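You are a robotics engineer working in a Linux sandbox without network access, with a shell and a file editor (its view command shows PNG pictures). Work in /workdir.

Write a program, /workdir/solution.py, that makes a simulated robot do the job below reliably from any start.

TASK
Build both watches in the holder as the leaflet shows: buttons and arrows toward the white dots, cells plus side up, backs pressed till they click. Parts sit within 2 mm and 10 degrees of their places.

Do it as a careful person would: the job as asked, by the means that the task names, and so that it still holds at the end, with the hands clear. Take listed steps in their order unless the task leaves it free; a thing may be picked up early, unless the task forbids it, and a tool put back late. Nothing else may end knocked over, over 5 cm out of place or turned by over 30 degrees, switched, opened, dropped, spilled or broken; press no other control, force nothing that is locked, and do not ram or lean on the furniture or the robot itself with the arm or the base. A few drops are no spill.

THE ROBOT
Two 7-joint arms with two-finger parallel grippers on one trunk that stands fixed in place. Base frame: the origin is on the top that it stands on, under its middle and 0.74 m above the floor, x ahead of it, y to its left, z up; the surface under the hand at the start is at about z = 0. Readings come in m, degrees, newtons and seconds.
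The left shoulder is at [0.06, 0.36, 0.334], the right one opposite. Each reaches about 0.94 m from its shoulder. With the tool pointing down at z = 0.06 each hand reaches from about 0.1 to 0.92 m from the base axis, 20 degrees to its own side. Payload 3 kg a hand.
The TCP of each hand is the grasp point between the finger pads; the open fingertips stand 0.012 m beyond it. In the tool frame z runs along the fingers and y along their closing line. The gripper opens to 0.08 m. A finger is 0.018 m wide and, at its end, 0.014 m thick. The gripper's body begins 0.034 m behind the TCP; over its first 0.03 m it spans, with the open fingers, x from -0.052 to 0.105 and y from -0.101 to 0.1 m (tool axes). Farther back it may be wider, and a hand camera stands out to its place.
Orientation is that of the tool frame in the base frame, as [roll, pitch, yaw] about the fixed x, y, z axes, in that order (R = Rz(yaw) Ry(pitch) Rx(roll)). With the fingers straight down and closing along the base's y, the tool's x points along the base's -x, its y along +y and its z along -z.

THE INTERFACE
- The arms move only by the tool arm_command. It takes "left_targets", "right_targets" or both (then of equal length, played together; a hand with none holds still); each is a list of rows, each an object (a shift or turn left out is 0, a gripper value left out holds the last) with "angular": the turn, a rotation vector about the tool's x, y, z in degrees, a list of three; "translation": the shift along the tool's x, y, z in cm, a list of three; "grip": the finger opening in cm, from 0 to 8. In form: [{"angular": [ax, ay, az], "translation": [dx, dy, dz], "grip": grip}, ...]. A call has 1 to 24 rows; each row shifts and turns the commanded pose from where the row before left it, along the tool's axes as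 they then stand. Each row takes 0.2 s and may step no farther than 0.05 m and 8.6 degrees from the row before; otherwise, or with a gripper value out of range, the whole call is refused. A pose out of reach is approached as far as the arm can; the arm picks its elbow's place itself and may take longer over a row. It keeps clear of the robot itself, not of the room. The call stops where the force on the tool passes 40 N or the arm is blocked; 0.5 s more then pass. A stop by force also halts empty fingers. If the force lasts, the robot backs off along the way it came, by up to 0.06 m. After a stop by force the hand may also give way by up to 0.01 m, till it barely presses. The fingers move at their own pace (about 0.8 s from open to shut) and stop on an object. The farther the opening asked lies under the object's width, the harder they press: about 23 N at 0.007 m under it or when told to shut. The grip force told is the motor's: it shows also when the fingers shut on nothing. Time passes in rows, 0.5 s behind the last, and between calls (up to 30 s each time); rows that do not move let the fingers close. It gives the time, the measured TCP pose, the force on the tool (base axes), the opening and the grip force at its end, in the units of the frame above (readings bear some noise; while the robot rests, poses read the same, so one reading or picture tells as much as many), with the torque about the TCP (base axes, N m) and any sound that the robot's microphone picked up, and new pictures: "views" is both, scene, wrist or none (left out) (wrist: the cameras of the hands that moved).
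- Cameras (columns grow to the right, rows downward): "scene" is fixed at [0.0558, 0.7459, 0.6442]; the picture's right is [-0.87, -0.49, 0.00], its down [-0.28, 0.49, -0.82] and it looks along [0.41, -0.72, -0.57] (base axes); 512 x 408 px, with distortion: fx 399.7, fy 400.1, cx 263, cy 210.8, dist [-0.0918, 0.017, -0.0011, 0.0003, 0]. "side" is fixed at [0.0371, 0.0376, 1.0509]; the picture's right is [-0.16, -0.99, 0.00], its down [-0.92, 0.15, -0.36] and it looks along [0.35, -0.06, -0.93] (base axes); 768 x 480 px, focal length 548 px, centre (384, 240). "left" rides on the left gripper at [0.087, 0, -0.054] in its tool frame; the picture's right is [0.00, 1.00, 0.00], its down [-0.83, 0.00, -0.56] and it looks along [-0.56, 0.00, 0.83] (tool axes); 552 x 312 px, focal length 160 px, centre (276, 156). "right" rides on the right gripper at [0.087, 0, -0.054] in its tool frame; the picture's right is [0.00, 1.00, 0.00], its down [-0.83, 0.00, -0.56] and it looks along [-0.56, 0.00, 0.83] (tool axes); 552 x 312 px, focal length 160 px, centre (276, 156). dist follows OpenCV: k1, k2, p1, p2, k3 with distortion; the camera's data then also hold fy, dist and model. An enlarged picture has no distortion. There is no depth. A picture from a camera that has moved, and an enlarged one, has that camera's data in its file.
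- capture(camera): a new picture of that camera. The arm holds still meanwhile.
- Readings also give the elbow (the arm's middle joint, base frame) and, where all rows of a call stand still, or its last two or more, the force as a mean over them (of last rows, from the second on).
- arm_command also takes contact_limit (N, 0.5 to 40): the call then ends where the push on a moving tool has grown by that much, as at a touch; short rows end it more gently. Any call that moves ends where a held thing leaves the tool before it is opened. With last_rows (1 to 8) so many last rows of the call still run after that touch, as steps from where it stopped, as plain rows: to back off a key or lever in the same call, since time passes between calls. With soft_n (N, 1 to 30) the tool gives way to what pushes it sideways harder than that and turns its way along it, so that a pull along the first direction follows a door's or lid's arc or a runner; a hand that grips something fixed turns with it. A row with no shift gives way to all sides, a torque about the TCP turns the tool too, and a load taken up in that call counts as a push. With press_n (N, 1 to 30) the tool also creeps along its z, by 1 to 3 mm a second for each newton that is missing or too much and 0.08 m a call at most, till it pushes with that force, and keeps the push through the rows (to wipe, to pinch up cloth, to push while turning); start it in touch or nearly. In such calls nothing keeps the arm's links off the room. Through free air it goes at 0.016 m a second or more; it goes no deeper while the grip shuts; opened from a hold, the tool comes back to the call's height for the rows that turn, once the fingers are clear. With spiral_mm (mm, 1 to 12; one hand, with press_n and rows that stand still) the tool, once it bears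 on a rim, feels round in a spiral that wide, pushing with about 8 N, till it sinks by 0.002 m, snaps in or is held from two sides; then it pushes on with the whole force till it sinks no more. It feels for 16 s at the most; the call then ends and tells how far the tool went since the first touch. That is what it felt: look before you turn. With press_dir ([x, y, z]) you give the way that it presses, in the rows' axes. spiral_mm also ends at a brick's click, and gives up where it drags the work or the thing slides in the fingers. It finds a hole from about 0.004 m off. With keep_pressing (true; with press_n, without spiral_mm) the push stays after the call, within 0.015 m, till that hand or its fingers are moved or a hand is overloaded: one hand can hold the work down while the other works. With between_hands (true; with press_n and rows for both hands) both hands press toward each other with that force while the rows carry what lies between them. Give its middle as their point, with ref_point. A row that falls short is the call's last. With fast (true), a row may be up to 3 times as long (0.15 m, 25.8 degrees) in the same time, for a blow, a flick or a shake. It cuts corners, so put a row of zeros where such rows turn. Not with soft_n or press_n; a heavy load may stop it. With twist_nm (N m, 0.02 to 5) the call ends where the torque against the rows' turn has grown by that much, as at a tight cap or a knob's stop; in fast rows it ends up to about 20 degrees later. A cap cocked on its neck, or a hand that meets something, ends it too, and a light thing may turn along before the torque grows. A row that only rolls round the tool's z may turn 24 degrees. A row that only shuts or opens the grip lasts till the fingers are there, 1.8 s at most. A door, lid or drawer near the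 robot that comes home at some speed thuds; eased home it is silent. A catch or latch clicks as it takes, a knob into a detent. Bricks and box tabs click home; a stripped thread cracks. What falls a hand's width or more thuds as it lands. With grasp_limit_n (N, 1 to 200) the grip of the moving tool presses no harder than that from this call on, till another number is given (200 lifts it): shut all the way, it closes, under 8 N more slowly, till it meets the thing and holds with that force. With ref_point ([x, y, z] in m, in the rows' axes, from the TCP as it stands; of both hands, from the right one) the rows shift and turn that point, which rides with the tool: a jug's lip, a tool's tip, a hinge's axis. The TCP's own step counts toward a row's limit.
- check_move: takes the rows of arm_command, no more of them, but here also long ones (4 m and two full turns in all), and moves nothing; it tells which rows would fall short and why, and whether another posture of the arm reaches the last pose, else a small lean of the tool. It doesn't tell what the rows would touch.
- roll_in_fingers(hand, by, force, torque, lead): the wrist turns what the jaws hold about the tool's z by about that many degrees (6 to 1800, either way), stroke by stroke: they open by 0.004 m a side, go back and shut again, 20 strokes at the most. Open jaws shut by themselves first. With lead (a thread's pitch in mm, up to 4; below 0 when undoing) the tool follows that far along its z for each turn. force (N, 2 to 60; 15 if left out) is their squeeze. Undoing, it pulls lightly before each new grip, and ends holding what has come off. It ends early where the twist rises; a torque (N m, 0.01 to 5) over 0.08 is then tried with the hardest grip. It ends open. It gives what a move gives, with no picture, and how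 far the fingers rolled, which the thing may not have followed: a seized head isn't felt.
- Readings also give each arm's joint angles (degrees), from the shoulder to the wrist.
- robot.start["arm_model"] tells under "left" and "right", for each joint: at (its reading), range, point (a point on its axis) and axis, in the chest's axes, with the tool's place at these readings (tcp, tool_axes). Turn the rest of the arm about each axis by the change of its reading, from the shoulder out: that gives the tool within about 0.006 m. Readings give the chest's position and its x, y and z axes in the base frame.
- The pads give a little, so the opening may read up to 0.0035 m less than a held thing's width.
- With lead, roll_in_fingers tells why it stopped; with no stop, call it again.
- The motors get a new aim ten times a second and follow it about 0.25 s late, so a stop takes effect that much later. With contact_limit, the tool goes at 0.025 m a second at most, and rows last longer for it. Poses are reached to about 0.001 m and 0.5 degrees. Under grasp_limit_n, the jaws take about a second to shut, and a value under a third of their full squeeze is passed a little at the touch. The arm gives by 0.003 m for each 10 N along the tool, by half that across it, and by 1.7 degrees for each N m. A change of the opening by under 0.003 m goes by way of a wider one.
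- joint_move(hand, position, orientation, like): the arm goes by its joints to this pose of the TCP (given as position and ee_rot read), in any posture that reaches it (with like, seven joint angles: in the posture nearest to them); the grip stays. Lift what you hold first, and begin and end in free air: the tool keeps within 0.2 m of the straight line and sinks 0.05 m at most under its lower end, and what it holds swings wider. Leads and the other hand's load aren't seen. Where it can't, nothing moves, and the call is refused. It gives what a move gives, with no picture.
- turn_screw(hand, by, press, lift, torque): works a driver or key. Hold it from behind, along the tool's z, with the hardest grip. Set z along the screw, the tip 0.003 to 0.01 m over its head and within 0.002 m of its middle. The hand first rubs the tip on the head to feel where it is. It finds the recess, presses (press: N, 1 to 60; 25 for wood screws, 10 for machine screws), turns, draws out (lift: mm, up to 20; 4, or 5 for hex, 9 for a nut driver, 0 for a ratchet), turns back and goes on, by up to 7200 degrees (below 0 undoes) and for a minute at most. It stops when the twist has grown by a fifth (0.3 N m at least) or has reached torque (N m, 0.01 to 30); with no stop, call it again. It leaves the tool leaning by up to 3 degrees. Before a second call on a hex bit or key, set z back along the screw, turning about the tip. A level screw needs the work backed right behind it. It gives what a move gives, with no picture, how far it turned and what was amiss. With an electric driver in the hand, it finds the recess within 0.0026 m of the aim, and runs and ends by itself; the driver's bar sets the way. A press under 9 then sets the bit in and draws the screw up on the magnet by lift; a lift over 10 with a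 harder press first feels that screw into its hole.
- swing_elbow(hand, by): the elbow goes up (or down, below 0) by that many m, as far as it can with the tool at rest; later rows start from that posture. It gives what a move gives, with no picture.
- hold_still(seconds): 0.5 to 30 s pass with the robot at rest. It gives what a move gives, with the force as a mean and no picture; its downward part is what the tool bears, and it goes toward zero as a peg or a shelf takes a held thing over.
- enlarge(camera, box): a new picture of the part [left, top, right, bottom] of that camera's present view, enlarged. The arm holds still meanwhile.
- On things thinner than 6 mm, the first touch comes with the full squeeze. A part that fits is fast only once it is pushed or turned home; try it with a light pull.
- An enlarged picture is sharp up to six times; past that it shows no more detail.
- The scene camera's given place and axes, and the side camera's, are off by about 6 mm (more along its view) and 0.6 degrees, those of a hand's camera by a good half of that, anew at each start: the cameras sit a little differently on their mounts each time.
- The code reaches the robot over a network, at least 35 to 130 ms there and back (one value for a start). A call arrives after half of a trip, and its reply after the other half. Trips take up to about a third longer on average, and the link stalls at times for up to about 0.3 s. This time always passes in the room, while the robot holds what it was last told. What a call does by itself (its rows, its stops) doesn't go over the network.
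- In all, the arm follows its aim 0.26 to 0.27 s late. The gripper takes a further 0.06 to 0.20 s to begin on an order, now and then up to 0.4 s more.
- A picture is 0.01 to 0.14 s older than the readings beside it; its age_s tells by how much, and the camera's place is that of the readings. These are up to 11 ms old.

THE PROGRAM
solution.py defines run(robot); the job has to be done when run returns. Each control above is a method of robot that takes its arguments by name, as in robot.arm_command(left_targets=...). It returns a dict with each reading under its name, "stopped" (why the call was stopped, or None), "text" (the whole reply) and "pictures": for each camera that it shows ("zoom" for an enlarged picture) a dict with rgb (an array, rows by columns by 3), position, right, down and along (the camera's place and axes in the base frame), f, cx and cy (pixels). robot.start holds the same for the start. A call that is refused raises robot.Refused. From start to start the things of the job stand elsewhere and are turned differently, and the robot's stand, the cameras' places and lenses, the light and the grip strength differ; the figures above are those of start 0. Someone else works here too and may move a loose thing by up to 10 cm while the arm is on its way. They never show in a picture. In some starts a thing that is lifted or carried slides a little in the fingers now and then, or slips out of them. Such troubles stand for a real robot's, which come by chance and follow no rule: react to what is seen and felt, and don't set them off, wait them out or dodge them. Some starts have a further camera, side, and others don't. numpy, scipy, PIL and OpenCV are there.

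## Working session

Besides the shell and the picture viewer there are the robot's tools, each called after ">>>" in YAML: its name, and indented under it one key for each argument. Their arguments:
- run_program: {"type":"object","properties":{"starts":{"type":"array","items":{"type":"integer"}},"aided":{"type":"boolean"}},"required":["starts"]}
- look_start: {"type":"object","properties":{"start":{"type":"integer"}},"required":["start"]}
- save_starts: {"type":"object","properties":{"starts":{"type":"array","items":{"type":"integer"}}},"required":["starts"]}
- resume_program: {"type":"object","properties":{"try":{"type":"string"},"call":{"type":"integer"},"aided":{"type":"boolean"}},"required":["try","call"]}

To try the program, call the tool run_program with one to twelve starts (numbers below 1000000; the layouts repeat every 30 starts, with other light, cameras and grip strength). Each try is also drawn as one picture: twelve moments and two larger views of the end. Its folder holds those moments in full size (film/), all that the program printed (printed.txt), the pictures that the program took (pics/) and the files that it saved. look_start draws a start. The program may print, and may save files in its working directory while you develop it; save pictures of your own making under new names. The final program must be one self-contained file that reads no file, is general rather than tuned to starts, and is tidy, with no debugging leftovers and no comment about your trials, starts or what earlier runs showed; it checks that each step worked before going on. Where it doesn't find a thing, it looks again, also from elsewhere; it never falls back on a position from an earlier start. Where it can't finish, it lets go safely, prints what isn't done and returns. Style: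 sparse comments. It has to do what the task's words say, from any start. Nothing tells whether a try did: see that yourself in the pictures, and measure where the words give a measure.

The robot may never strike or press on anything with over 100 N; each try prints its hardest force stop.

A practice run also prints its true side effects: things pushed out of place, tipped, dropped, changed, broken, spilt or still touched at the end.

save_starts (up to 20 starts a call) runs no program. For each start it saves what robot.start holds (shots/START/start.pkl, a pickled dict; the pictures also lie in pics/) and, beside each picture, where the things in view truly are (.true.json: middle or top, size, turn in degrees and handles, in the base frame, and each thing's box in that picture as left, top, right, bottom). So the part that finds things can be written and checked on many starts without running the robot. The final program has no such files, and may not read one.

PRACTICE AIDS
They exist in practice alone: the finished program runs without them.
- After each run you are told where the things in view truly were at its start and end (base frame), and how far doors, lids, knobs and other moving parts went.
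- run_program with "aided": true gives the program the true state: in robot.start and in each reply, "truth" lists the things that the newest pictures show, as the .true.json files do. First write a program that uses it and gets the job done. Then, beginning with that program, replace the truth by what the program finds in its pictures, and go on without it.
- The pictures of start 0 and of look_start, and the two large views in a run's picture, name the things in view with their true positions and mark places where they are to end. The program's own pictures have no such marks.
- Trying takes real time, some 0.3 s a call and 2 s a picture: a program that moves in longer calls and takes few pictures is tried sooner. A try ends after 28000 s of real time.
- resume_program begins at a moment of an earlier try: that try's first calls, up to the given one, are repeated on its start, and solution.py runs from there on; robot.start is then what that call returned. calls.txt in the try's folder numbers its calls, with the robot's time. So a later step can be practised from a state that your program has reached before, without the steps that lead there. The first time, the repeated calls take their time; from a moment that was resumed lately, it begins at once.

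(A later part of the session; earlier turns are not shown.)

View /workdir/runs/019_start10/film.png

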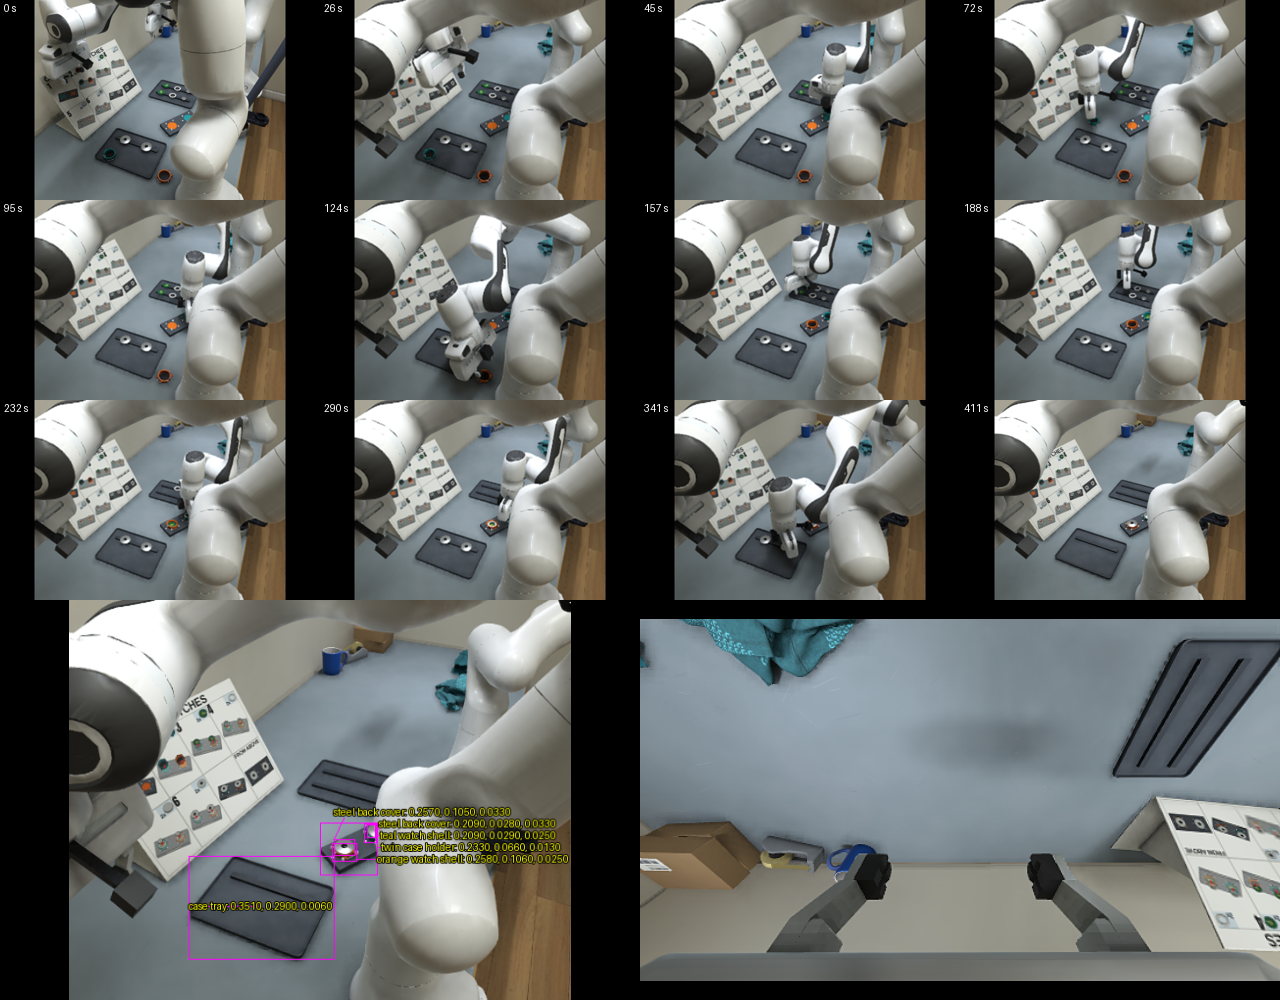

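>>> run_program:
  starts: [0,1,2,6,7,12,15,16,17,18]
  aided: true

```text
start 0: the program ran to its end; ended at 407 s after 318 calls; force stops 0; side effects: none; picture: runs/020_start0/film.png
truly, at the start (base frame, m): twin case holder middle [0.314, 0.032, 0.013], turned 43.0 degrees; teal watch shell middle [0.386, 0.271, 0.011], turned -81.0 degrees; green display board middle [0.411, -0.147, 0.014], turned -67.0 degrees; white spacer ring middle [0.345, -0.146, 0.015], turned -92.0 degrees; coin cell middle [0.283, -0.144, 0.015], turned -92.0 degrees; orange watch shell middle [0.317, 0.356, 0.007], turned -90.0 degrees; green display board middle [0.41, -0.215, 0.014], turned -112.0 degrees; white spacer ring middle [0.343, -0.214, 0.015], turned -92.0 degrees; coin cell middle [0.281, -0.212, 0.015], turned -52.0 degrees; steel back cover middle [0.387, 0.204, 0.015], turned -89.0 degrees; steel back cover middle [0.291, 0.203, 0.015], turned -89.0 degrees; watch leaflet middle [0.622, -0.09, 0.133], turned -94.0 degrees
truly, at the end (base frame, m): twin case holder middle [0.314, 0.032, 0.013], turned 43.0 degrees; teal watch shell middle [0.283, 0.003, 0.025], turned 43.0 degrees; green display board middle [0.281, 0.001, 0.022], turned 44.0 degrees; white spacer ring middle [0.282, 0.002, 0.026], turned -92.0 degrees; coin cell middle [0.282, 0.002, 0.026], turned -91.0 degrees; orange watch shell middle [0.348, 0.064, 0.025], turned 44.0 degrees; green display board middle [0.347, 0.062, 0.022], turned 43.0 degrees; white spacer ring middle [0.347, 0.063, 0.026], turned -92.0 degrees; coin cell middle [0.347, 0.063, 0.026], turned -51.0 degrees; steel back cover middle [0.347, 0.063, 0.033], turned -89.0 degrees; steel back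 cover middle [0.282, 0.002, 0.033], turned -89.0 degrees
Both watches are built.
sim 406.7 real 569 cpu 33 calls 318 pictures 100

start 1: the program ran to its end; ended at 617 s after 471 calls; force stops 0; side effects: none; picture: runs/020_start1/film.png
truly, at the start (base frame, m): twin case holder middle [0.115, 0.145, 0.013], turned 133.0 degrees; teal watch shell middle [0.325, 0.096, 0.007], turned 77.0 degrees; green display board middle [0.365, -0.056, 0.014], turned -68.0 degrees; white spacer ring middle [0.3, -0.054, 0.015], turned -93.0 degrees; coin cell middle [0.238, -0.051, 0.015], turned -93.0 degrees; orange watch shell middle [0.368, 0.19, 0.007], turned 18.0 degrees; green display board middle [0.363, -0.124, 0.014], turned -113.0 degrees; white spacer ring middle [0.296, -0.122, 0.015], turned -93.0 degrees; coin cell middle [0.234, -0.118, 0.015], turned -53.0 degrees; steel back cover middle [0.338, 0.309, 0.015], turned -90.0 degrees; steel back cover middle [0.242, 0.309, 0.015], turned -90.0 degrees; watch leaflet middle [0.576, 0.052, 0.133], turned -86.0 degrees; movement tray middle [0.298, -0.088, 0.006], turned -93.0 degrees; case tray middle [0.29, 0.345, 0.006], turned -90.0 degrees
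truly, at the end (base frame, m): twin case holder middle [0.115, 0.145, 0.013], turned 133.0 degrees; teal watch shell middle [0.145, 0.113, 0.025], turned 130.0 degrees; green display board middle [0.147, 0.111, 0.022], turned 130.0 degrees; white spacer ring middle [0.146, 0.112, 0.026], turned -98.0 degrees; coin cell middle [0.145, 0.111, 0.026], turned -75.0 degrees; orange watch shell middle [0.082, 0.18, 0.025], turned 133.0 degrees; green display board middle [0.084, 0.178, 0.022], turned 133.0 degrees; white spacer ring middle [0.083, 0.179, 0.026], turned -65.0 degrees; coin cell middle [0.083, 0.18, 0.026], turned 31.0 degrees; steel back cover middle [0.146, 0.112, 0.033], turned -90.0 degrees; steel back cover middle [0.083, 0.179, 0.033], turned -90.0 degrees; case tray middle [0.29, 0.345, 0.006], turned -90.0 degrees
Looking again: the right hand did not get through: stopped in row 9 (right hand): the held thing left the tool; the commanded pose is now the measured one.
Both watches are built.
sim 616.7 real 839 cpu 57 calls 471 pictures 152

start 2: the program ran to its end; ended at 519 s after 405 calls; force stops 0; side effects: none; picture: runs/020_start2/film.png
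truly, at the start (base frame, m): twin case holder middle [0.355, -0.088, 0.013], turned 175.0 degrees; teal watch shell middle [0.38, 0.235, 0.011], turned -164.0 degrees; green display board middle [0.356, -0.2, 0.014], turned -65.0 degrees; white spacer ring middle [0.29, -0.201, 0.015], turned -90.0 degrees; coin cell middle [0.228, -0.201, 0.015], turned -90.0 degrees; orange watch shell middle [0.419, 0.023, 0.007], turned -167.0 degrees; green display board middle [0.357, -0.268, 0.014], turned -110.0 degrees; white spacer ring middle [0.29, -0.269, 0.015], turned -90.0 degrees; coin cell middle [0.228, -0.269, 0.015], turned -50.0 degrees; steel back cover middle [0.351, 0.158, 0.015], turned -90.0 degrees; steel back cover middle [0.255, 0.159, 0.015], turned -90.0 degrees; watch leaflet middle [0.586, -0.052, 0.133], turned -94.0 degrees; movement tray middle [0.29, -0.235, 0.006], turned -90.0 degrees
truly, at the end (base frame, m): twin case holder middle [0.355, -0.088, 0.013], turned 175.0 degrees; teal watch shell middle [0.399, -0.092, 0.025], turned 176.0 degrees; green display board middle [0.402, -0.092, 0.022], turned 174.0 degrees; white spacer ring middle [0.31, -0.084, 0.026], turned -90.0 degrees; coin cell middle [0.31, -0.084, 0.026], turned -90.0 degrees; orange watch shell middle [0.309, -0.084, 0.025], turned 175.0 degrees; green display board middle [0.311, -0.084, 0.022], turned 176.0 degrees; white spacer ring middle [0.401, -0.092, 0.026], turned -91.0 degrees; coin cell middle [0.401, -0.093, 0.026], turned -54.0 degrees; steel back cover middle [0.31, -0.084, 0.033], turned -90.0 degrees; steel back cover middle [0.401, -0.092, 0.033], turned -115.0 degrees
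Looking again: the shell is not where it was.
Both watches are built.
sim 519.1 real 707 cpu 60 calls 405 pictures 143

start 6: the program ran to its end; ended at 405 s after 309 calls; force stops 0; side effects: none; picture: runs/020_start6/film.png
truly, at the start (base frame, m): twin case holder middle [0.369, 0.091, 0.013], turned 175.0 degrees; teal watch shell middle [0.145, 0.134, 0.007], turned 88.0 degrees; green display board middle [0.403, -0.142, 0.014], turned -62.0 degrees; white spacer ring middle [0.337, -0.147, 0.015], turned -87.0 degrees; coin cell middle [0.275, -0.151, 0.015], turned -87.0 degrees; orange watch shell middle [0.336, -0.014, 0.007], turned -57.0 degrees; green display board middle [0.407, -0.21, 0.014], turned -107.0 degrees; white spacer ring middle [0.341, -0.215, 0.015], turned -87.0 degrees; coin cell middle [0.279, -0.218, 0.015], turned -47.0 degrees; steel back cover middle [0.388, 0.209, 0.015], turned -90.0 degrees; steel back cover middle [0.292, 0.209, 0.015], turned -90.0 degrees; watch leaflet middle [0.634, -0.062, 0.133], turned -84.0 degrees; case tray middle [0.34, 0.245, 0.006], turned -90.0 degrees; movement tray middle [0.339, -0.181, 0.006], turned -87.0 degrees
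truly, at the end (base frame, m): twin case holder middle [0.369, 0.091, 0.013], turned 175.0 degrees; teal watch shell middle [0.413, 0.087, 0.025], turned 176.0 degrees; green display board middle [0.416, 0.088, 0.022], turned 176.0 degrees; white spacer ring middle [0.324, 0.094, 0.026], turned -87.0 degrees; coin cell middle [0.324, 0.094, 0.026], turned -86.0 degrees; orange watch shell middle [0.323, 0.095, 0.025], turned 175.0 degrees; green display board middle [0.326, 0.094, 0.022], turned 174.0 degrees; white spacer ring middle [0.414, 0.088, 0.026], turned -87.0 degrees; coin cell middle [0.414, 0.088, 0.026], turned -46.0 degrees; steel back cover middle [0.415, 0.087, 0.033], turned -90.0 degrees; steel back cover middle [0.324, 0.094, 0.033], turned -90.0 degrees
Both watches are built.
sim 405.0 real 574 cpu 34 calls 309 pictures 104

start 7: the program ran to its end; ended at 417 s after 331 calls; force stops 0; side effects: none; picture: runs/020_start7/film.png
truly, at the start (base frame, m): twin case holder middle [0.324, 0.147, 0.013], turned -82.0 degrees; teal watch shell middle [0.454, 0.158, 0.007], turned -37.0 degrees; green display board middle [0.405, -0.054, 0.014], turned -65.0 degrees; white spacer ring middle [0.34, -0.054, 0.015], turned -90.0 degrees; coin cell middle [0.278, -0.054, 0.015], turned -90.0 degrees; orange watch shell middle [0.309, 0.481, 0.007], turned -160.0 degrees; green display board middle [0.405, -0.122, 0.014], turned -110.0 degrees; white spacer ring middle [0.339, -0.122, 0.015], turned -90.0 degrees; coin cell middle [0.277, -0.122, 0.015], turned -50.0 degrees; steel back cover middle [0.388, 0.309, 0.015], turned -90.0 degrees; steel back cover middle [0.292, 0.309, 0.015], turned -90.0 degrees; watch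 leaflet middle [0.636, 0.176, 0.133], turned -83.0 degrees; case tray middle [0.34, 0.345, 0.006], turned -90.0 degrees
truly, at the end (base frame, m): twin case holder middle [0.324, 0.147, 0.013], turned -82.0 degrees; teal watch shell middle [0.319, 0.191, 0.025], turned -82.0 degrees; green display board middle [0.33, 0.103, 0.022], turned -82.0 degrees; white spacer ring middle [0.318, 0.192, 0.026], turned -90.0 degrees; coin cell middle [0.33, 0.102, 0.026], turned -90.0 degrees; orange watch shell middle [0.33, 0.101, 0.025], turned -82.0 degrees; green display board middle [0.318, 0.193, 0.022], turned -81.0 degrees; white spacer ring middle [0.33, 0.102, 0.026], turned -80.0 degrees; coin cell middle [0.319, 0.192, 0.026], turned -52.0 degrees; steel back cover middle [0.33, 0.102, 0.033], turned -90.0 degrees; steel back cover middle [0.319, 0.192, 0.033], turned -90.0 degrees; case tray middle [0.34, 0.345, 0.006], turned -90.0 degrees
Both watches are built.
sim 416.9 real 575 cpu 33 calls 331 pictures 105

start 12: the program ran to its end; ended at 403 s after 300 calls; force stops 0; side effects: none; picture: runs/020_start12/film.png
truly, at the start (base frame, m): twin case holder middle [0.337, 0.079, 0.013], turned 82.0 degrees; teal watch shell middle [0.368, 0.334, 0.011], turned 15.0 degrees; green display board middle [0.356, -0.098, 0.014], turned -62.0 degrees; white spacer ring middle [0.29, -0.103, 0.015], turned -87.0 degrees; coin cell middle [0.228, -0.107, 0.015], turned -87.0 degrees; orange watch shell middle [0.179, 0.13, 0.007], turned -154.0 degrees; green display board middle [0.36, -0.166, 0.014], turned -107.0 degrees; white spacer ring middle [0.294, -0.171, 0.015], turned -87.0 degrees; coin cell middle [0.232, -0.174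, 0.015], turned -47.0 degrees; steel back cover middle [0.35, 0.26, 0.015], turned -85.0 degrees; steel back cover middle [0.255, 0.252, 0.015], turned -85.0 degrees; watch leaflet middle [0.569, 0.141, 0.133], turned -87.0 degrees; case tray middle [0.3, 0.292, 0.006], turned -85.0 degrees; movement tray middle [0.292, -0.137, 0.006], turned -87.0 degrees
truly, at the end (base frame, m): twin case holder middle [0.337, 0.079, 0.013], turned 82.0 degrees; teal watch shell middle [0.331, 0.035, 0.025], turned 82.0 degrees; green display board middle [0.331, 0.032, 0.022], turned 81.0 degrees; white spacer ring middle [0.331, 0.033, 0.026], turned -87.0 degrees; coin cell middle [0.331, 0.033, 0.026], turned -87.0 degrees; orange watch shell middle [0.343, 0.125, 0.025], turned 81.0 degrees; green display board middle [0.343, 0.122, 0.022], turned 80.0 degrees; white spacer ring middle [0.343, 0.123, 0.026], turned -87.0 degrees; coin cell middle [0.343, 0.124, 0.026], turned -48.0 degrees; steel back cover middle [0.343, 0.123, 0.033], turned -85.0 degrees; steel back cover middle [0.331, 0.033, 0.033], turned -88.0 degrees; case tray middle [0.3, 0.292, 0.006], turned -85.0 degrees
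Both watches are built.
sim 403.1 real 562 cpu 33 calls 300 pictures 99

start 15: the program ran to its end; ended at 403 s after 317 calls; force stops 0; side effects: none; picture: runs/020_start15/film.png
truly, at the start (base frame, m): twin case holder middle [0.22, -0.016, 0.013], turned -171.0 degrees; teal watch shell middle [0.368, 0.237, 0.011], turned -72.0 degrees; green display board middle [0.351, -0.198, 0.014], turned -63.0 degrees; white spacer ring middle [0.286, -0.201, 0.015], turned -88.0 degrees; coin cell middle [0.224, -0.203, 0.015], turned -88.0 degrees; orange watch shell middle [0.367, 0.018, 0.007], turned 65.0 degrees; green display board middle [0.354, -0.266, 0.014], turned -108.0 degrees; white spacer ring middle [0.288, -0.269, 0.015], turned -88.0 degrees; coin cell middle [0.226, -0.271, 0.015], turned -48.0 degrees; steel back cover middle [0.338, 0.159, 0.015], turned -90.0 degrees; steel back cover middle [0.242, 0.159, 0.015], turned -90.0 degrees; watch leaflet middle [0.595, 0.043, 0.133], turned -86.0 degrees; movement tray middle [0.287, -0.235, 0.006], turned -88.0 degrees
truly, at the end (base frame, m): twin case holder middle [0.22, -0.016, 0.013], turned -171.0 degrees; teal watch shell middle [0.263, -0.01, 0.025], turned -172.0 degrees; green display board middle [0.266, -0.01, 0.022], turned -173.0 degrees; white spacer ring middle [0.265, -0.01, 0.026], turned -89.0 degrees; coin cell middle [0.175, -0.024, 0.026], turned -88.0 degrees; orange watch shell middle [0.174, -0.023, 0.025], turned -171.0 degrees; green display board middle [0.176, -0.023, 0.022], turned -171.0 degrees; white spacer ring middle [0.175, -0.024, 0.026], turned -83.0 degrees; coin cell middle [0.265, -0.011, 0.026], turned -50.0 degrees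; steel back cover middle [0.175, -0.023, 0.033], turned -85.0 degrees; steel back cover middle [0.265, -0.01, 0.033], turned -90.0 degrees
Both watches are built.
sim 403.1 real 561 cpu 34 calls 317 pictures 105

start 16: the program ran to its end; ended at 368 s after 279 calls; force stops 0; side effects: none; picture: runs/020_start16/film.png
truly, at the start (base frame, m): twin case holder middle [0.279, 0.05, 0.013], turned 147.0 degrees; teal watch shell middle [0.348, 0.457, 0.007], turned 132.0 degrees; green display board middle [0.405, -0.1, 0.014], turned -65.0 degrees; white spacer ring middle [0.34, -0.101, 0.015], turned -90.0 degrees; coin cell middle [0.278, -0.101, 0.015], turned -90.0 degrees; orange watch shell middle [0.428, 0.166, 0.007], turned 30.0 degrees; green display board middle [0.406, -0.168, 0.014], turned -110.0 degrees; white spacer ring middle [0.34, -0.169, 0.015], turned -90.0 degrees; coin cell middle [0.278, -0.169, 0.015], turned -50.0 degrees; steel back cover middle [0.388, 0.259, 0.015], turned -90.0 degrees; steel back cover middle [0.292, 0.259, 0.015], turned -90.0 degrees; watch leaflet middle [0.622, -0.017, 0.133], turned -102.0 degrees; movement tray middle [0.34, -0.135, 0.006], turned -90.0 degrees; case tray middle [0.34, 0.295, 0.006], turned -90.0 degrees
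truly, at the end (base frame, m): twin case holder middle [0.279, 0.05, 0.013], turned 147.0 degrees; teal watch shell middle [0.316, 0.026, 0.025], turned 147.0 degrees; green display board middle [0.318, 0.024, 0.022], turned 148.0 degrees; white spacer ring middle [0.317, 0.025, 0.026], turned -86.0 degrees; coin cell middle [0.316, 0.025, 0.026], turned -87.0 degrees; orange watch shell middle [0.24, 0.075, 0.025], turned 147.0 degrees; green display board middle [0.242, 0.073, 0.022], turned 148.0 degrees; white spacer ring middle [0.24, 0.074, 0.026], turned -87.0 degrees; coin cell middle [0.24, 0.073, 0.026], turned -49.0 degrees; steel back cover middle [0.317, 0.025, 0.033], turned -89.0 degrees; steel back cover middle [0.241, 0.074, 0.033], turned -90.0 degrees; case tray middle [0.34, 0.295, 0.006], turned -90.0 degrees
Both watches are built.
sim 367.6 real 532 cpu 33 calls 279 pictures 101

start 17: the program ran to its end; ended at 457 s after 392 calls; force stops 0; side effects: none; picture: runs/020_start17/film.png
truly, at the start (base frame, m): twin case holder middle [0.341, -0.059, 0.013], turned 16.0 degrees; teal watch shell middle [0.254, 0.064, 0.007], turned -85.0 degrees; green display board middle [0.406, -0.2, 0.014], turned -65.0 degrees; white spacer ring middle [0.34, -0.201, 0.015], turned -90.0 degrees; coin cell middle [0.278, -0.201, 0.015], turned -90.0 degrees; orange watch shell middle [0.428, 0.313, 0.007], turned 175.0 degrees; green display board middle [0.407, -0.268, 0.014], turned -110.0 degrees; white spacer ring middle [0.34, -0.269, 0.015], turned -90.0 degrees; coin cell middle [0.278, -0.269, 0.015], turned -50.0 degrees; steel back cover middle [0.388, 0.159, 0.015], turned -90.0 degrees; steel back cover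 middle [0.292, 0.159, 0.015], turned -90.0 degrees; watch leaflet middle [0.607, -0.147, 0.133], turned -100.0 degrees; movement tray middle [0.34, -0.235, 0.006], turned -90.0 degrees; case tray middle [0.34, 0.195, 0.006], turned -90.0 degrees
truly, at the end (base frame, m): twin case holder middle [0.341, -0.059, 0.013], turned 16.0 degrees; teal watch shell middle [0.299, -0.071, 0.025], turned 18.0 degrees; green display board middle [0.383, -0.047, 0.022], turned 17.0 degrees; white spacer ring middle [0.298, -0.071, 0.026], turned -90.0 degrees; coin cell middle [0.297, -0.071, 0.026], turned -89.0 degrees; orange watch shell middle [0.386, -0.046, 0.025], turned 17.0 degrees; green display board middle [0.297, -0.071, 0.022], turned 17.0 degrees; white spacer ring middle [0.384, -0.046, 0.026], turned -91.0 degrees; coin cell middle [0.384, -0.046, 0.026], turned -50.0 degrees; steel back cover middle [0.384, -0.046, 0.033], turned -90.0 degrees; steel back cover middle [0.298, -0.071, 0.033], turned -89.0 degrees
Looking again: the shell has left the fingers.
Looking again: the right hand did not get through: stopped in row 15 (right hand): the held thing left the tool; the commanded pose is now the measured one.
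Both watches are built.
sim 457.0 real 660 cpu 58 calls 392 pictures 166

start 18: the program ran to its end; ended at 384 s after 304 calls; force stops 0; side effects: none; picture: runs/020_start18/film.png
truly, at the start (base frame, m): twin case holder middle [0.267, -0.001, 0.013], turned -14.0 degrees; teal watch shell middle [0.393, 0.109, 0.007], turned 140.0 degrees; green display board middle [0.406, -0.15, 0.014], turned -65.0 degrees; white spacer ring middle [0.34, -0.151, 0.015], turned -90.0 degrees; coin cell middle [0.278, -0.151, 0.015], turned -90.0 degrees; orange watch shell middle [0.436, -0.02, 0.007], turned 128.0 degrees; green display board middle [0.406, -0.218, 0.014], turned -110.0 degrees; white spacer ring middle [0.34, -0.219, 0.015], turned -90.0 degrees; coin cell middle [0.278, -0.219, 0.015], turned -50.0 degrees; steel back cover middle [0.388, 0.209, 0.015], turned -90.0 degrees; steel back cover middle [0.292, 0.209, 0.015], turned -90.0 degrees; watch leaflet middle [0.633, 0.101, 0.133], turned -95.0 degrees; movement tray middle [0.34, -0.185, 0.006], turned -90.0 degrees; case tray middle [0.34, 0.245, 0.006], turned -90.0 degrees
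truly, at the end (base frame, m): twin case holder middle [0.267, -0.001, 0.013], turned -14.0 degrees; teal watch shell middle [0.224, 0.01, 0.025], turned -14.0 degrees; green display board middle [0.309, -0.012, 0.022], turned -16.0 degrees; white spacer ring middle [0.31, -0.012, 0.026], turned -93.0 degrees; coin cell middle [0.309, -0.012, 0.026], turned -90.0 degrees; orange watch shell middle [0.312, -0.012, 0.025], turned -14.0 degrees; green display board middle [0.222, 0.011, 0.022], turned -14.0 degrees; white spacer ring middle [0.223, 0.011, 0.026], turned -90.0 degrees; coin cell middle [0.223, 0.011, 0.026], turned -49.0 degrees; steel back cover middle [0.31, -0.012, 0.033], turned -90.0 degrees; steel back cover middle [0.223, 0.011, 0.033], turned -89.0 degrees
Both watches are built.
sim 384.1 real 529 cpu 34 calls 304 pictures 104
```

```bash
cd /workdir; cp -r dev/src dev/src_ctx6; grep -E "GRIP|SET_ASIDE|CENTRE|TAMP|STRAIGHT|PRINT|SHORT|SURVEY|STOPPED" runs/020_start1/trace.txt | grep -v "force on the tool changed" | sed -e 's/  */ /g; s/\[ /[/g' | cut -c1-170
```

```text
 21.9 c33 SURVEY missing [] leaflet [477.1 46.3 0. ] y4.0 t[0. 0.] ring[301 -54 13] ring[297 -122 13] board[367 -58 12] board[363 -125 12] cell[234 -117 1] cell[238 -47 1
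 21.9 c33 GRIP shell teal [325.7 94. -1.2] y77.3 t[0.1 -0.2] cost 1.0 right yaw 75 lean 0
 50.8 c46 STOPPED stopped in row 9 (right hand): the held thing left the tool; the commanded pose is now the measured one
 50.8 c46 PRINT Looking again: the right hand did not get through: stopped in row 9 (right hand): the held thing left the tool; the commanded pose is now the measured one
 74.0 c81 SURVEY missing [] leaflet [475.7 46.2 0. ] y4.5 t[0. 0.] shell[278 101 -2] back[339 309 11] back[243 309 12] shell[368 189 -1] ring[301 -54 13] ring[297 -122 13
 74.0 c81 GRIP shell teal [278.3 100.8 -1.8] y100.2 t[-0.6 0.5] cost 0.5 right yaw -25 lean 0
 110.1 c105 GRIP shell orange [367.7 189.4 -0.9] y17.9 t[0.2 -0.5] cost 0.9 right yaw -35 lean 0
 127.5 c117 SHORT ['right hand would fall short: row 3, 4 (row 3: the arm would meet the other arm; short by 0.037 m and 8.0 degrees; another posture of the arm reaches t
 138.7 c124 SET_ASIDE 
 138.7 c124 GRIP shell orange [370.2 100.4 -0.1] y33.0 t[-0.2 -0. ] cost 0.4 right yaw 0 lean 0
 161.1 c140 SHORT ['right hand would fall short: row 3 (row 3: the arm would meet the other arm; short by 0.019 m and 9.0 degrees; another posture of the arm reaches the 
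 172.8 c147 SET_ASIDE 
 172.8 c147 GRIP shell orange [370.7 100.2 -0.2] y33.2 t[-0.2 -0.1] cost 0.4 right yaw 25 lean 0
 190.1 c159 SHORT ['right hand would fall short: row 3, 4 (row 3: the arm would meet the other arm; short by 0.022 m and 9.0 degrees; another posture of the arm reaches t
 201.2 c166 SET_ASIDE 
 201.2 c166 GRIP shell orange [369.7 101.2 -0.1] y33.5 t[-0.2 -0. ] cost 1.1 right yaw 5 lean -4
 231.5 c187 GRIP board None [366.9 -57.4 12.1] y-70.6 t[-0.4 -0.4] cost 1.3 right yaw 160 lean 0
 273.8 c217 GRIP board None [363.1 -125.3 12.1] y-115.5 t[-0.1 0.3] cost 1.5 right yaw 195 lean -4
 321.8 c250 GRIP ring None [300.9 -53.7 12.5] y-0.0 t[-0.5 -0.7] cost 0.2 right yaw 30 lean 0
 368.8 c286 GRIP ring None [297. -121.6 13.4] y-0.0 t[-0.8 -0.4] cost 0.3 right yaw 20 lean 0
 382.0 c296 SHORT ['right hand would fall short: row 4, 5 (row 4: the arm would meet the other arm; short by 0.031 m and 0.0 degrees; another posture of the arm reaches t
 382.0 c297 SHORT ['right hand would fall short: row 3, 4 (row 3: the arm would meet the other arm; short by 0.028 m and 15.0 degrees; another posture of the arm reaches 
 382.0 c298 SHORT ['right hand would fall short: row 3 (row 3: the arm would meet the other arm; short by 0.009 m and 5.0 degrees; another posture of the arm reaches the 
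 382.0 c299 SHORT ["right hand would fall short: row 2, 3, 4 (row 2: the arm would meet the robot's body; short by 0.019 m and 1.0 degrees; no clear posture reaches the l
 382.0 c300 SHORT ['right hand would fall short: row 3, 4 (row 3: the arm would meet the other arm; short by 0.009 m and 2.0 degrees; no clear posture reaches the last po
 394.9 c307 SET_ASIDE 
 394.9 c307 GRIP ring None [369.1 101.2 0.7] y-0.1 t[-0.3 -0.2] cost 0.8 right yaw 35 lean -4
 436.6 c339 GRIP cell None [238.5 -47. -0.2] y0.0 t[0.1 -0.7] cost 0.8 right yaw -15 lean 0
 468.1 c363 GRIP cell None [234.6 -117.1 1.9] y0.0 t[0.4 -0.6] cost 1.1 right yaw -20 lean -4
 506.0 c390 GRIP back None [243.1 309.1 11.5] y0.0 t[0.1 -0.2] cost 1.0 right yaw 130 lean -4
 560.4 c432 GRIP back None [339.3 309.1 11.4] y-0.0 t[-0.2 -0.1] cost 0.1 right yaw 35 lean 0
 616.7 c471 PRINT Both watches are built.
 616.7 c471 PRINT sim 616.7 real 839 cpu 57 calls 471 pictures 152
```

>>> run_program:
  starts: [20,21,23,24,25,26,28,29]
  aided: true

```text
start 20: the program ran to its end; ended at 523 s after 395 calls; force stops 0; side effects: none; picture: runs/021_start20/film.png
truly, at the start (base frame, m): twin case holder middle [0.17, 0.075, 0.013], turned 172.0 degrees; teal watch shell middle [0.388, 0.276, 0.011], turned -82.0 degrees; green display board middle [0.413, -0.145, 0.014], turned -67.0 degrees; white spacer ring middle [0.347, -0.144, 0.015], turned -92.0 degrees; coin cell middle [0.285, -0.143, 0.015], turned -92.0 degrees; orange watch shell middle [0.334, 0.385, 0.007], turned -156.0 degrees; green display board middle [0.412, -0.213, 0.014], turned -112.0 degrees; white spacer ring middle [0.345, -0.212, 0.015], turned -92.0 degrees; coin cell middle [0.283, -0.211, 0.015],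 turned -52.0 degrees; steel back cover middle [0.388, 0.209, 0.015], turned -90.0 degrees; steel back cover middle [0.292, 0.209, 0.015], turned -90.0 degrees; watch leaflet middle [0.617, 0.041, 0.133], turned -99.0 degrees; movement tray middle [0.346, -0.178, 0.006], turned -92.0 degrees; case tray middle [0.34, 0.245, 0.006], turned -90.0 degrees
truly, at the end (base frame, m): twin case holder middle [0.17, 0.075, 0.013], turned 172.0 degrees; teal watch shell middle [0.213, 0.07, 0.025], turned 172.0 degrees; green display board middle [0.215, 0.07, 0.022], turned 172.0 degrees; white spacer ring middle [0.214, 0.07, 0.026], turned -91.0 degrees; coin cell middle [0.215, 0.07, 0.026], turned -92.0 degrees; orange watch shell middle [0.123, 0.082, 0.025], turned 172.0 degrees; green display board middle [0.125, 0.082, 0.022], turned 171.0 degrees; white spacer ring middle [0.124, 0.082, 0.026], turned -66.0 degrees; coin cell middle [0.124, 0.081, 0.026], turned -52.0 degrees; steel back cover middle [0.124, 0.082, 0.033], turned -90.0 degrees; steel back cover middle [0.214, 0.07, 0.033], turned -90.0 degrees
Both watches are built.
sim 523.0 real 646 cpu 34 calls 395 pictures 116

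start 21: the program ran to its end; ended at 395 s after 320 calls; force stops 0; side effects: none; picture: runs/021_start21/film.png
truly, at the start (base frame, m): twin case holder middle [0.194, -0.052, 0.013], turned 7.0 degrees; teal watch shell middle [0.162, 0.094, 0.007], turned 162.0 degrees; green display board middle [0.408, -0.195, 0.014], turned -63.0 degrees; white spacer ring middle [0.343, -0.198, 0.015], turned -88.0 degrees; coin cell middle [0.281, -0.2, 0.015], turned -88.0 degrees; orange watch shell middle [0.383, -0.002, 0.007], turned 69.0 degrees; green display board middle [0.411, -0.263, 0.014], turned -108.0 degrees; white spacer ring middle [0.345, -0.266, 0.015], turned -88.0 degrees; coin cell middle [0.283, -0.268, 0.015], turned -48.0 degrees; steel back cover middle [0.388, 0.159, 0.015], turned -90.0 degrees; steel back cover middle [0.292, 0.159, 0.015], turned -90.0 degrees; watch leaflet middle [0.623, -0.082, 0.133], turned -97.0 degrees; movement tray middle [0.344, -0.232, 0.006], turned -88.0 degrees
truly, at the end (base frame, m): twin case holder middle [0.194, -0.052, 0.013], turned 7.0 degrees; teal watch shell middle [0.151, -0.057, 0.025], turned 7.0 degrees; green display board middle [0.239, -0.046, 0.022], turned 6.0 degrees; white spacer ring middle [0.24, -0.046, 0.026], turned -88.0 degrees; coin cell middle [0.24, -0.046, 0.026], turned -88.0 degrees; orange watch shell middle [0.241, -0.046, 0.025], turned 7.0 degrees; green display board middle [0.148, -0.057, 0.022], turned 7.0 degrees; white spacer ring middle [0.149, -0.057, 0.026], turned -88.0 degrees; coin cell middle [0.149, -0.057, 0.026], turned -59.0 degrees; steel back cover middle [0.149, -0.057, 0.033], turned -90.0 degrees; steel back cover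 middle [0.24, -0.046, 0.033], turned -90.0 degrees
Looking again: the right hand did not get through: stopped in row 16 (right hand): the held thing left the tool; the commanded pose is now the measured one.
Both watches are built.
sim 394.7 real 539 cpu 40 calls 320 pictures 131

start 23: the program ran to its end; ended at 405 s after 319 calls; force stops 0; side effects: none; picture: runs/021_start23/film.png
truly, at the start (base frame, m): twin case holder middle [0.33, -0.033, 0.013], turned -175.0 degrees; teal watch shell middle [0.242, 0.122, 0.007], turned -136.0 degrees; green display board middle [0.406, -0.15, 0.014], turned -65.0 degrees; white spacer ring middle [0.34, -0.151, 0.015], turned -90.0 degrees; coin cell middle [0.278, -0.151, 0.015], turned -90.0 degrees; orange watch shell middle [0.452, 0.353, 0.007], turned 139.0 degrees; green display board middle [0.406, -0.218, 0.014], turned -110.0 degrees; white spacer ring middle [0.34, -0.219, 0.015], turned -90.0 degrees; coin cell middle [0.278, -0.219, 0.015], turned -50.0 degrees; steel back cover middle [0.38, 0.2, 0.015], turned -102.0 degrees; steel back cover middle [0.286, 0.22, 0.015], turned -102.0 degrees; watch leaflet middle [0.606, -0.106, 0.133], turned -90.0 degrees; movement tray middle [0.34, -0.185, 0.006], turned -90.0 degrees; case tray middle [0.341, 0.245, 0.006], turned -102.0 degrees
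truly, at the end (base frame, m): twin case holder middle [0.33, -0.033, 0.013], turned -175.0 degrees; teal watch shell middle [0.374, -0.029, 0.025], turned -175.0 degrees; green display board middle [0.376, -0.029, 0.022], turned -175.0 degrees; white spacer ring middle [0.285, -0.037, 0.026], turned -90.0 degrees; coin cell middle [0.286, -0.037, 0.026], turned -90.0 degrees; orange watch shell middle [0.284, -0.037, 0.025], turned -175.0 degrees; green display board middle [0.287, -0.036, 0.022], turned -176.0 degrees; white spacer ring middle [0.375, -0.029, 0.026], turned -90.0 degrees; coin cell middle [0.375, -0.029, 0.026], turned -48.0 degrees; steel back cover middle [0.375, -0.029, 0.033], turned -102.0 degrees; steel back cover middle [0.286, -0.037, 0.033], turned -102.0 degrees
Both watches are built.
sim 405.1 real 537 cpu 38 calls 319 pictures 104

start 24: the program ran to its end; ended at 519 s after 404 calls; force stops 0; side effects: none; picture: runs/021_start24/film.png
truly, at the start (base frame, m): twin case holder middle [0.33, -0.058, 0.013], turned -24.0 degrees; teal watch shell middle [0.338, 0.176, 0.011], turned -82.0 degrees; green display board middle [0.358, -0.245, 0.014], turned -67.0 degrees; white spacer ring middle [0.292, -0.243, 0.015], turned -92.0 degrees; coin cell middle [0.23, -0.241, 0.015], turned -92.0 degrees; orange watch shell middle [0.164, 0.017, 0.007], turned 5.0 degrees; green display board middle [0.356, -0.313, 0.014], turned -112.0 degrees; white spacer ring middle [0.29, -0.311, 0.015], turned -92.0 degrees; coin cell middle [0.228, -0.309, 0.015], turned -52.0 degrees; steel back cover middle [0.338, 0.109, 0.015], turned -90.0 degrees; steel back cover middle [0.242, 0.109, 0.015], turned -90.0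 degrees; watch leaflet middle [0.6, -0.064, 0.133], turned -94.0 degrees; movement tray middle [0.291, -0.277, 0.006], turned -92.0 degrees
truly, at the end (base frame, m): twin case holder middle [0.33, -0.058, 0.013], turned -24.0 degrees; teal watch shell middle [0.29, -0.041, 0.025], turned -23.0 degrees; green display board middle [0.37, -0.076, 0.022], turned -26.0 degrees; white spacer ring middle [0.371, -0.077, 0.026], turned -92.0 degrees; coin cell middle [0.289, -0.042, 0.026], turned -90.0 degrees; orange watch shell middle [0.373, -0.077, 0.025], turned -25.0 degrees; green display board middle [0.288, -0.041, 0.022], turned -23.0 degrees; white spacer ring middle [0.289, -0.041, 0.026], turned -93.0 degrees; coin cell middle [0.371, -0.077, 0.026], turned -55.0 degrees; steel back cover middle [0.372, -0.077, 0.033], turned -90.0 degrees; steel back cover middle [0.289, -0.041, 0.033], turned -90.0 degrees; movement tray middle [0.291, -0.277, 0.006], turned -92.0 degrees
Both watches are built.
sim 519.2 real 677 cpu 50 calls 404 pictures 115

start 25: the program ran to its end; ended at 443 s after 341 calls; force stops 0; side effects: none; picture: runs/021_start25/film.png
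truly, at the start (base frame, m): twin case holder middle [0.364, 0.022, 0.013], turned -1.0 degrees; teal watch shell middle [0.425, 0.283, 0.011], turned 138.0 degrees; green display board middle [0.411, -0.154, 0.014], turned -69.0 degrees; white spacer ring middle [0.346, -0.15, 0.015], turned -94.0 degrees; coin cell middle [0.284, -0.146, 0.015], turned -94.0 degrees; orange watch shell middle [0.187, 0.114, 0.007], turned -110.0 degrees; green display board middle [0.407, -0.222, 0.014], turned -114.0 degrees; white spacer ring middle [0.341, -0.218, 0.015], turned -94.0 degrees; coin cell middle [0.279, -0.214, 0.015], turned -54.0 degrees; steel back cover middle [0.388, 0.209, 0.015], turned -90.0 degrees; steel back cover middle [0.292, 0.209, 0.015], turned -90.0 degrees; watch leaflet middle [0.642, -0.063, 0.133], turned -97.0 degrees; case tray middle [0.34, 0.245, 0.006], turned -90.0 degrees; movement tray middle [0.343, -0.184, 0.006], turned -94.0 degrees
truly, at the end (base frame, m): twin case holder middle [0.364, 0.022, 0.013], turned -1.0 degrees; teal watch shell middle [0.32, 0.023, 0.025], turned -2.0 degrees; green display board middle [0.408, 0.021, 0.022], turned -2.0 degrees; white spacer ring middle [0.318, 0.024, 0.026], turned -94.0 degrees; coin cell middle [0.318, 0.024, 0.026], turned -93.0 degrees; orange watch shell middle [0.411, 0.021, 0.025], turned -2.0 degrees; green display board middle [0.317, 0.024, 0.022], turned -2.0 degrees; white spacer ring middle [0.409, 0.021, 0.026], turned -94.0 degrees; coin cell middle [0.41, 0.021, 0.026], turned -54.0 degrees; steel back cover middle [0.41, 0.021, 0.033], turned -90.0 degrees; steel back cover middle [0.318, 0.024, 0.033], turned -90.0 degrees
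Both watches are built.
sim 442.5 real 581 cpu 40 calls 341 pictures 108

start 26: the program ran to its end; ended at 636 s after 520 calls; force stops 0; side effects: none; picture: runs/021_start26/film.png
truly, at the start (base frame, m): twin case holder middle [0.152, 0.067, 0.013], turned -180.0 degrees; teal watch shell middle [0.426, 0.076, 0.007], turned 6.0 degrees; green display board middle [0.365, -0.103, 0.014], turned -69.0 degrees; white spacer ring middle [0.299, -0.099, 0.015], turned -94.0 degrees; coin cell middle [0.237, -0.095, 0.015], turned -94.0 degrees; orange watch shell middle [0.275, 0.36, 0.011], turned 108.0 degrees; green display board middle [0.361, -0.171, 0.014], turned -114.0 degrees; white spacer ring middle [0.295, -0.167, 0.015], turned -94.0 degrees; coin cell middle [0.233, -0.163, 0.015], turned -54.0 degrees; steel back cover middle [0.343, 0.27, 0.015], turned -87.0 degrees; steel back cover middle [0.247, 0.265, 0.015], turned -87.0 degrees; watch leaflet middle [0.609, 0.092, 0.133], turned -90.0 degrees; movement tray middle [0.297, -0.133, 0.006], turned -94.0 degrees; case tray middle [0.293, 0.304, 0.006], turned -87.0 degrees
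truly, at the end (base frame, m): twin case holder middle [0.152, 0.067, 0.013], turned -180.0 degrees; teal watch shell middle [0.195, 0.067, 0.025], turned 180.0 degrees; green display board middle [0.198, 0.067, 0.022], turned -180.0 degrees; white spacer ring middle [0.197, 0.067, 0.026], turned -94.0 degrees; coin cell middle [0.197, 0.067, 0.026], turned -94.0 degrees; orange watch shell middle [0.106, 0.067, 0.025], turned 180.0 degrees; green display board middle [0.109, 0.066, 0.022], turned -180.0 degrees; white spacer ring middle [0.108, 0.066, 0.026], turned -145.0 degrees; coin cell middle [0.107, 0.066, 0.026], turned -124.0 degrees; steel back cover middle [0.34, 0.161, 0.003], turned 100.0 degrees; steel back cover middle [0.197, 0.067, 0.033], turned -87.0 degrees; case tray middle [0.293, 0.304, 0.006], turned -87.0 degrees
Looking again: the left hand did not get through: stopped in row 1 (left hand): the arm was blocked (arm near the robot's body); the commanded pose is now the measured one.
Looking again: the holder is not where it was.
Looking again: the holder is not where it was.
Looking again: the holder is not where it was.
Looking again: the holder is not where it was.
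Giving up: the holder is not where it was.
Not done: back of the orange watch.
sim 635.7 real 893 cpu 80 calls 520 pictures 228

start 28: the program ran to its end; ended at 537 s after 426 calls; force stops 0; side effects: none; picture: runs/021_start28/film.png
truly, at the start (base frame, m): twin case holder middle [0.205, 0.019, 0.013], turned -25.0 degrees; teal watch shell middle [0.419, 0.054, 0.007], turned -80.0 degrees; green display board middle [0.401, -0.145, 0.014], turned -58.0 degrees; white spacer ring middle [0.336, -0.154, 0.015], turned -83.0 degrees; coin cell middle [0.275, -0.162, 0.015], turned -83.0 degrees; orange watch shell middle [0.382, 0.419, 0.007], turned -14.0 degrees; green display board middle [0.411, -0.212, 0.014], turned -103.0 degrees; white spacer ring middle [0.345, -0.222, 0.015], turned -83.0 degrees; coin cell middle [0.284, -0.23, 0.015], turned -43.0 degrees; steel back cover middle [0.388, 0.209, 0.015], turned -90.0 degrees; steel back cover middle [0.292, 0.209, 0.015], turned -90.0 degrees; watch leaflet middle [0.622, -0.071, 0.133], turned -98.0 degrees; movement tray middle [0.341, -0.188, 0.006], turned -83.0 degrees
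truly, at the end (base frame, m): twin case holder middle [0.205, 0.019, 0.013], turned -25.0 degrees; teal watch shell middle [0.165, 0.037, 0.025], turned -25.0 degrees; green display board middle [0.245, 0.001, 0.022], turned -24.0 degrees; white spacer ring middle [0.246, 0.0, 0.026], turned -83.0 degrees; coin cell middle [0.246, 0.0, 0.026], turned -84.0 degrees; orange watch shell middle [0.248, 0.0, 0.025], turned -24.0 degrees; green display board middle [0.162, 0.038, 0.022], turned -24.0 degrees; white spacer ring middle [0.164, 0.038, 0.026], turned -84.0 degrees; coin cell middle [0.164, 0.038, 0.026], turned -44.0 degrees; steel back cover middle [0.164, 0.038, 0.033], turned -95.0 degrees; steel back cover middle [0.247, 0.0, 0.033], turned -90.0 degrees
Looking again: the shell has left the fingers.
Looking again: the left hand did not get through: stopped in row 6 (left hand): the held thing left the tool; the commanded pose is now the measured one.
Both watches are built.
sim 537.1 real 722 cpu 68 calls 426 pictures 164

start 29: the program ran to its end; ended at 453 s after 361 calls; force stops 0; side effects: none; picture: runs/021_start29/film.png
truly, at the start (base frame, m): twin case holder middle [0.333, 0.019, 0.013], turned 161.0 degrees; teal watch shell middle [0.443, 0.129, 0.007], turned 13.0 degrees; green display board middle [0.405, -0.15, 0.014], turned -65.0 degrees; white spacer ring middle [0.34, -0.151, 0.015], turned -90.0 degrees; coin cell middle [0.278, -0.151, 0.015], turned -90.0 degrees; orange watch shell middle [0.42, 0.297, 0.011], turned 33.0 degrees; green display board middle [0.406, -0.218, 0.014], turned -110.0 degrees; white spacer ring middle [0.34, -0.219, 0.015], turned -90.0 degrees; coin cell middle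 [0.278, -0.219, 0.015], turned -50.0 degrees; steel back cover middle [0.388, 0.209, 0.015], turned -90.0 degrees; steel back cover middle [0.292, 0.209, 0.015], turned -90.0 degrees; watch leaflet middle [0.62, 0.088, 0.133], turned -99.0 degrees; case tray middle [0.34, 0.245, 0.006], turned -90.0 degrees; movement tray middle [0.34, -0.185, 0.006], turned -90.0 degrees
truly, at the end (base frame, m): twin case holder middle [0.333, 0.019, 0.013], turned 161.0 degrees; teal watch shell middle [0.375, 0.005, 0.025], turned 162.0 degrees; green display board middle [0.377, 0.004, 0.022], turned 161.0 degrees; white spacer ring middle [0.376, 0.004, 0.026], turned -82.0 degrees; coin cell middle [0.376, 0.004, 0.026], turned -90.0 degrees; orange watch shell middle [0.289, 0.034, 0.025], turned 158.0 degrees; green display board middle [0.291, 0.033, 0.022], turned 157.0 degrees; white spacer ring middle [0.29, 0.034, 0.026], turned -91.0 degrees; coin cell middle [0.289, 0.033, 0.026], turned -53.0 degrees; steel back cover middle [0.376, 0.005, 0.033], turned -90.0 degrees; steel back cover middle [0.29, 0.034, 0.033], turned -89.0 degrees
Both watches are built.
sim 453.4 real 614 cpu 35 calls 361 pictures 116
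```

```bash
cd /workdir; grep -E "GRIP|SET_ASIDE|CENTRE|TAMP|STRAIGHT|PRINT|SHORT|SURVEY|STOPPED" runs/021_start26/trace.txt | grep -v "force on the tool changed" | sed -e 's/  */ /g; s/\[ /[/g' | cut -c1-200
```

```text
 22.0 c33 SURVEY missing [] leaflet [504.8 91.7 0. ] y-0.5 t[0. 0.] shell[424 77 -2] ring[298 -99 13] ring[293 -167 13] board[359 -172 11] board[364 -104 10] cell[235 -93 -4] cell[230 -164 -3] back[34
 22.0 c33 GRIP shell teal [423.9 76.8 -1.9] y6.3 t[0.3 0. ] cost 2.8 right yaw -40 lean 0
 56.7 c55 GRIP shell orange [274. 359.7 3.1] y107.8 t[0.4 -0.3] cost 1.2 right yaw 160 lean 0
 84.5 c76 GRIP board None [364. -103.6 10.3] y-67.0 t[0. -0.3] cost 0.6 right yaw 140 lean 0
 112.3 c97 GRIP board None [359.3 -171.7 11.1] y-115.9 t[0.1 0.4] cost 0.9 left yaw 15 lean 0
 132.6 c108 SHORT ['left hand would fall short: row 3 (row 3: joint 4 at its end (1 is at the shoulder); short by 0.027 m and 0.0 degrees; no clear posture reaches the last pose from here; it does wit
 145.1 c115 SET_ASIDE 
 145.1 c115 GRIP board None [370.7 160.1 0.2] y-114.2 t[0.5 0.3] cost 0.5 left yaw -65 lean 0
 167.3 c130 STOPPED stopped in row 1 (left hand): the arm was blocked (arm near the robot's body); the commanded pose is now the measured one
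 167.3 c130 PRINT Looking again: the left hand did not get through: stopped in row 1 (left hand): the arm was blocked (arm near the robot's body); the commanded pose is now the measured one.
 190.1 c164 SURVEY missing [] leaflet [504.2 87.3 0. ] y0.5 t[0. 0.] back[341 269 11] back[245 265 12] ring[298 -100 13] ring[293 -168 13] cell[235 -93 -6] cell[230 -164 -4]
 208.5 c171 SET_ASIDE 
 208.5 c171 GRIP board None [374.8 160.3 0.8] y-50.0 t[0.6 0.2] cost 0.6 left yaw 0 lean 0
 235.1 c190 GRIP ring None [297.9 -100.1 12.6] y-0.0 t[-0.6 -0.7] cost 0.0 left yaw -30 lean 0
 260.2 c209 GRIP ring None [293.2 -167.8 13.1] y0.0 t[-0.7 0.3] cost 0.3 left yaw -40 lean 0
 286.5 c230 GRIP cell None [235. -93.1 -5.7] y0.0 t[0.2 -0.5] cost 0.3 left yaw -25 lean 0
 316.8 c255 GRIP cell None [230.1 -164.1 -4.4] y-0.0 t[0.5 0.3] cost 0.4 left yaw -35 lean 0
 350.7 c280 GRIP back None [245.3 264.8 11.7] y-0.0 t[-0.3 -0.1] cost 0.4 right yaw 30 lean 0
 402.5 c317 GRIP back None [341.5 269.3 10.8] y0.0 t[-0.1 0. ] cost 0.4 right yaw 45 lean 0
 414.8 c327 SHORT ["right hand would fall short: row 4 (row 4: the arm would meet the robot's body; short by 0.006 m and 0.0 degrees; no clear posture reaches the last pose from here; it does with the
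 418.6 c330 PRINT Looking again: the holder is not where it was.
 435.1 c356 SURVEY missing [] leaflet [507. 91. 0.] y0.0 t[0. 0.] 
 451.8 c363 SET_ASIDE 
 451.8 c363 GRIP back None [336. 160.9 -0.6] y-46.5 t[-0.1 -0. ] cost 0.3 right yaw 45 lean 0
 468.2 c375 PRINT Looking again: the holder is not where it was.
 484.6 c401 SURVEY missing [] leaflet [506. 90. 0.] y0.0 t[0. 0.] 
 501.6 c408 SET_ASIDE 
 501.6 c408 GRIP back None [335.4 161.6 -0.5] y-46.6 t[-0.2 -0. ] cost 0.3 right yaw 45 lean 0
 517.5 c420 PRINT Looking again: the holder is not where it was.
 534.1 c446 SURVEY missing [] leaflet [506. 90. 0.] y0.0 t[0. 0.] 
 550.5 c453 SET_ASIDE 
 550.5 c453 GRIP back None [335.5 161.1 -0.7] y-42.6 t[-0.3 0. ] cost 0.3 right yaw 45 lean 0
 566.8 c465 PRINT Looking again: the holder is not where it was.
 583.2 c492 SURVEY missing [] leaflet [506. 90. 0.] y0.0 t[0. 0.] 
 599.3 c499 SET_ASIDE 
 599.3 c499 GRIP back None [334.9 160.1 -0.4] y-87.7 t[-0.1 -0. ] cost 0.3 right yaw 45 lean 0
 615.4 c511 PRINT Giving up: the holder is not where it was.
 630.0 c519 SET_ASIDE 
 635.7 c520 PRINT Not done: back of the orange watch.
 635.7 c520 PRINT sim 635.7 real 893 cpu 80 calls 520 pictures 228
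```

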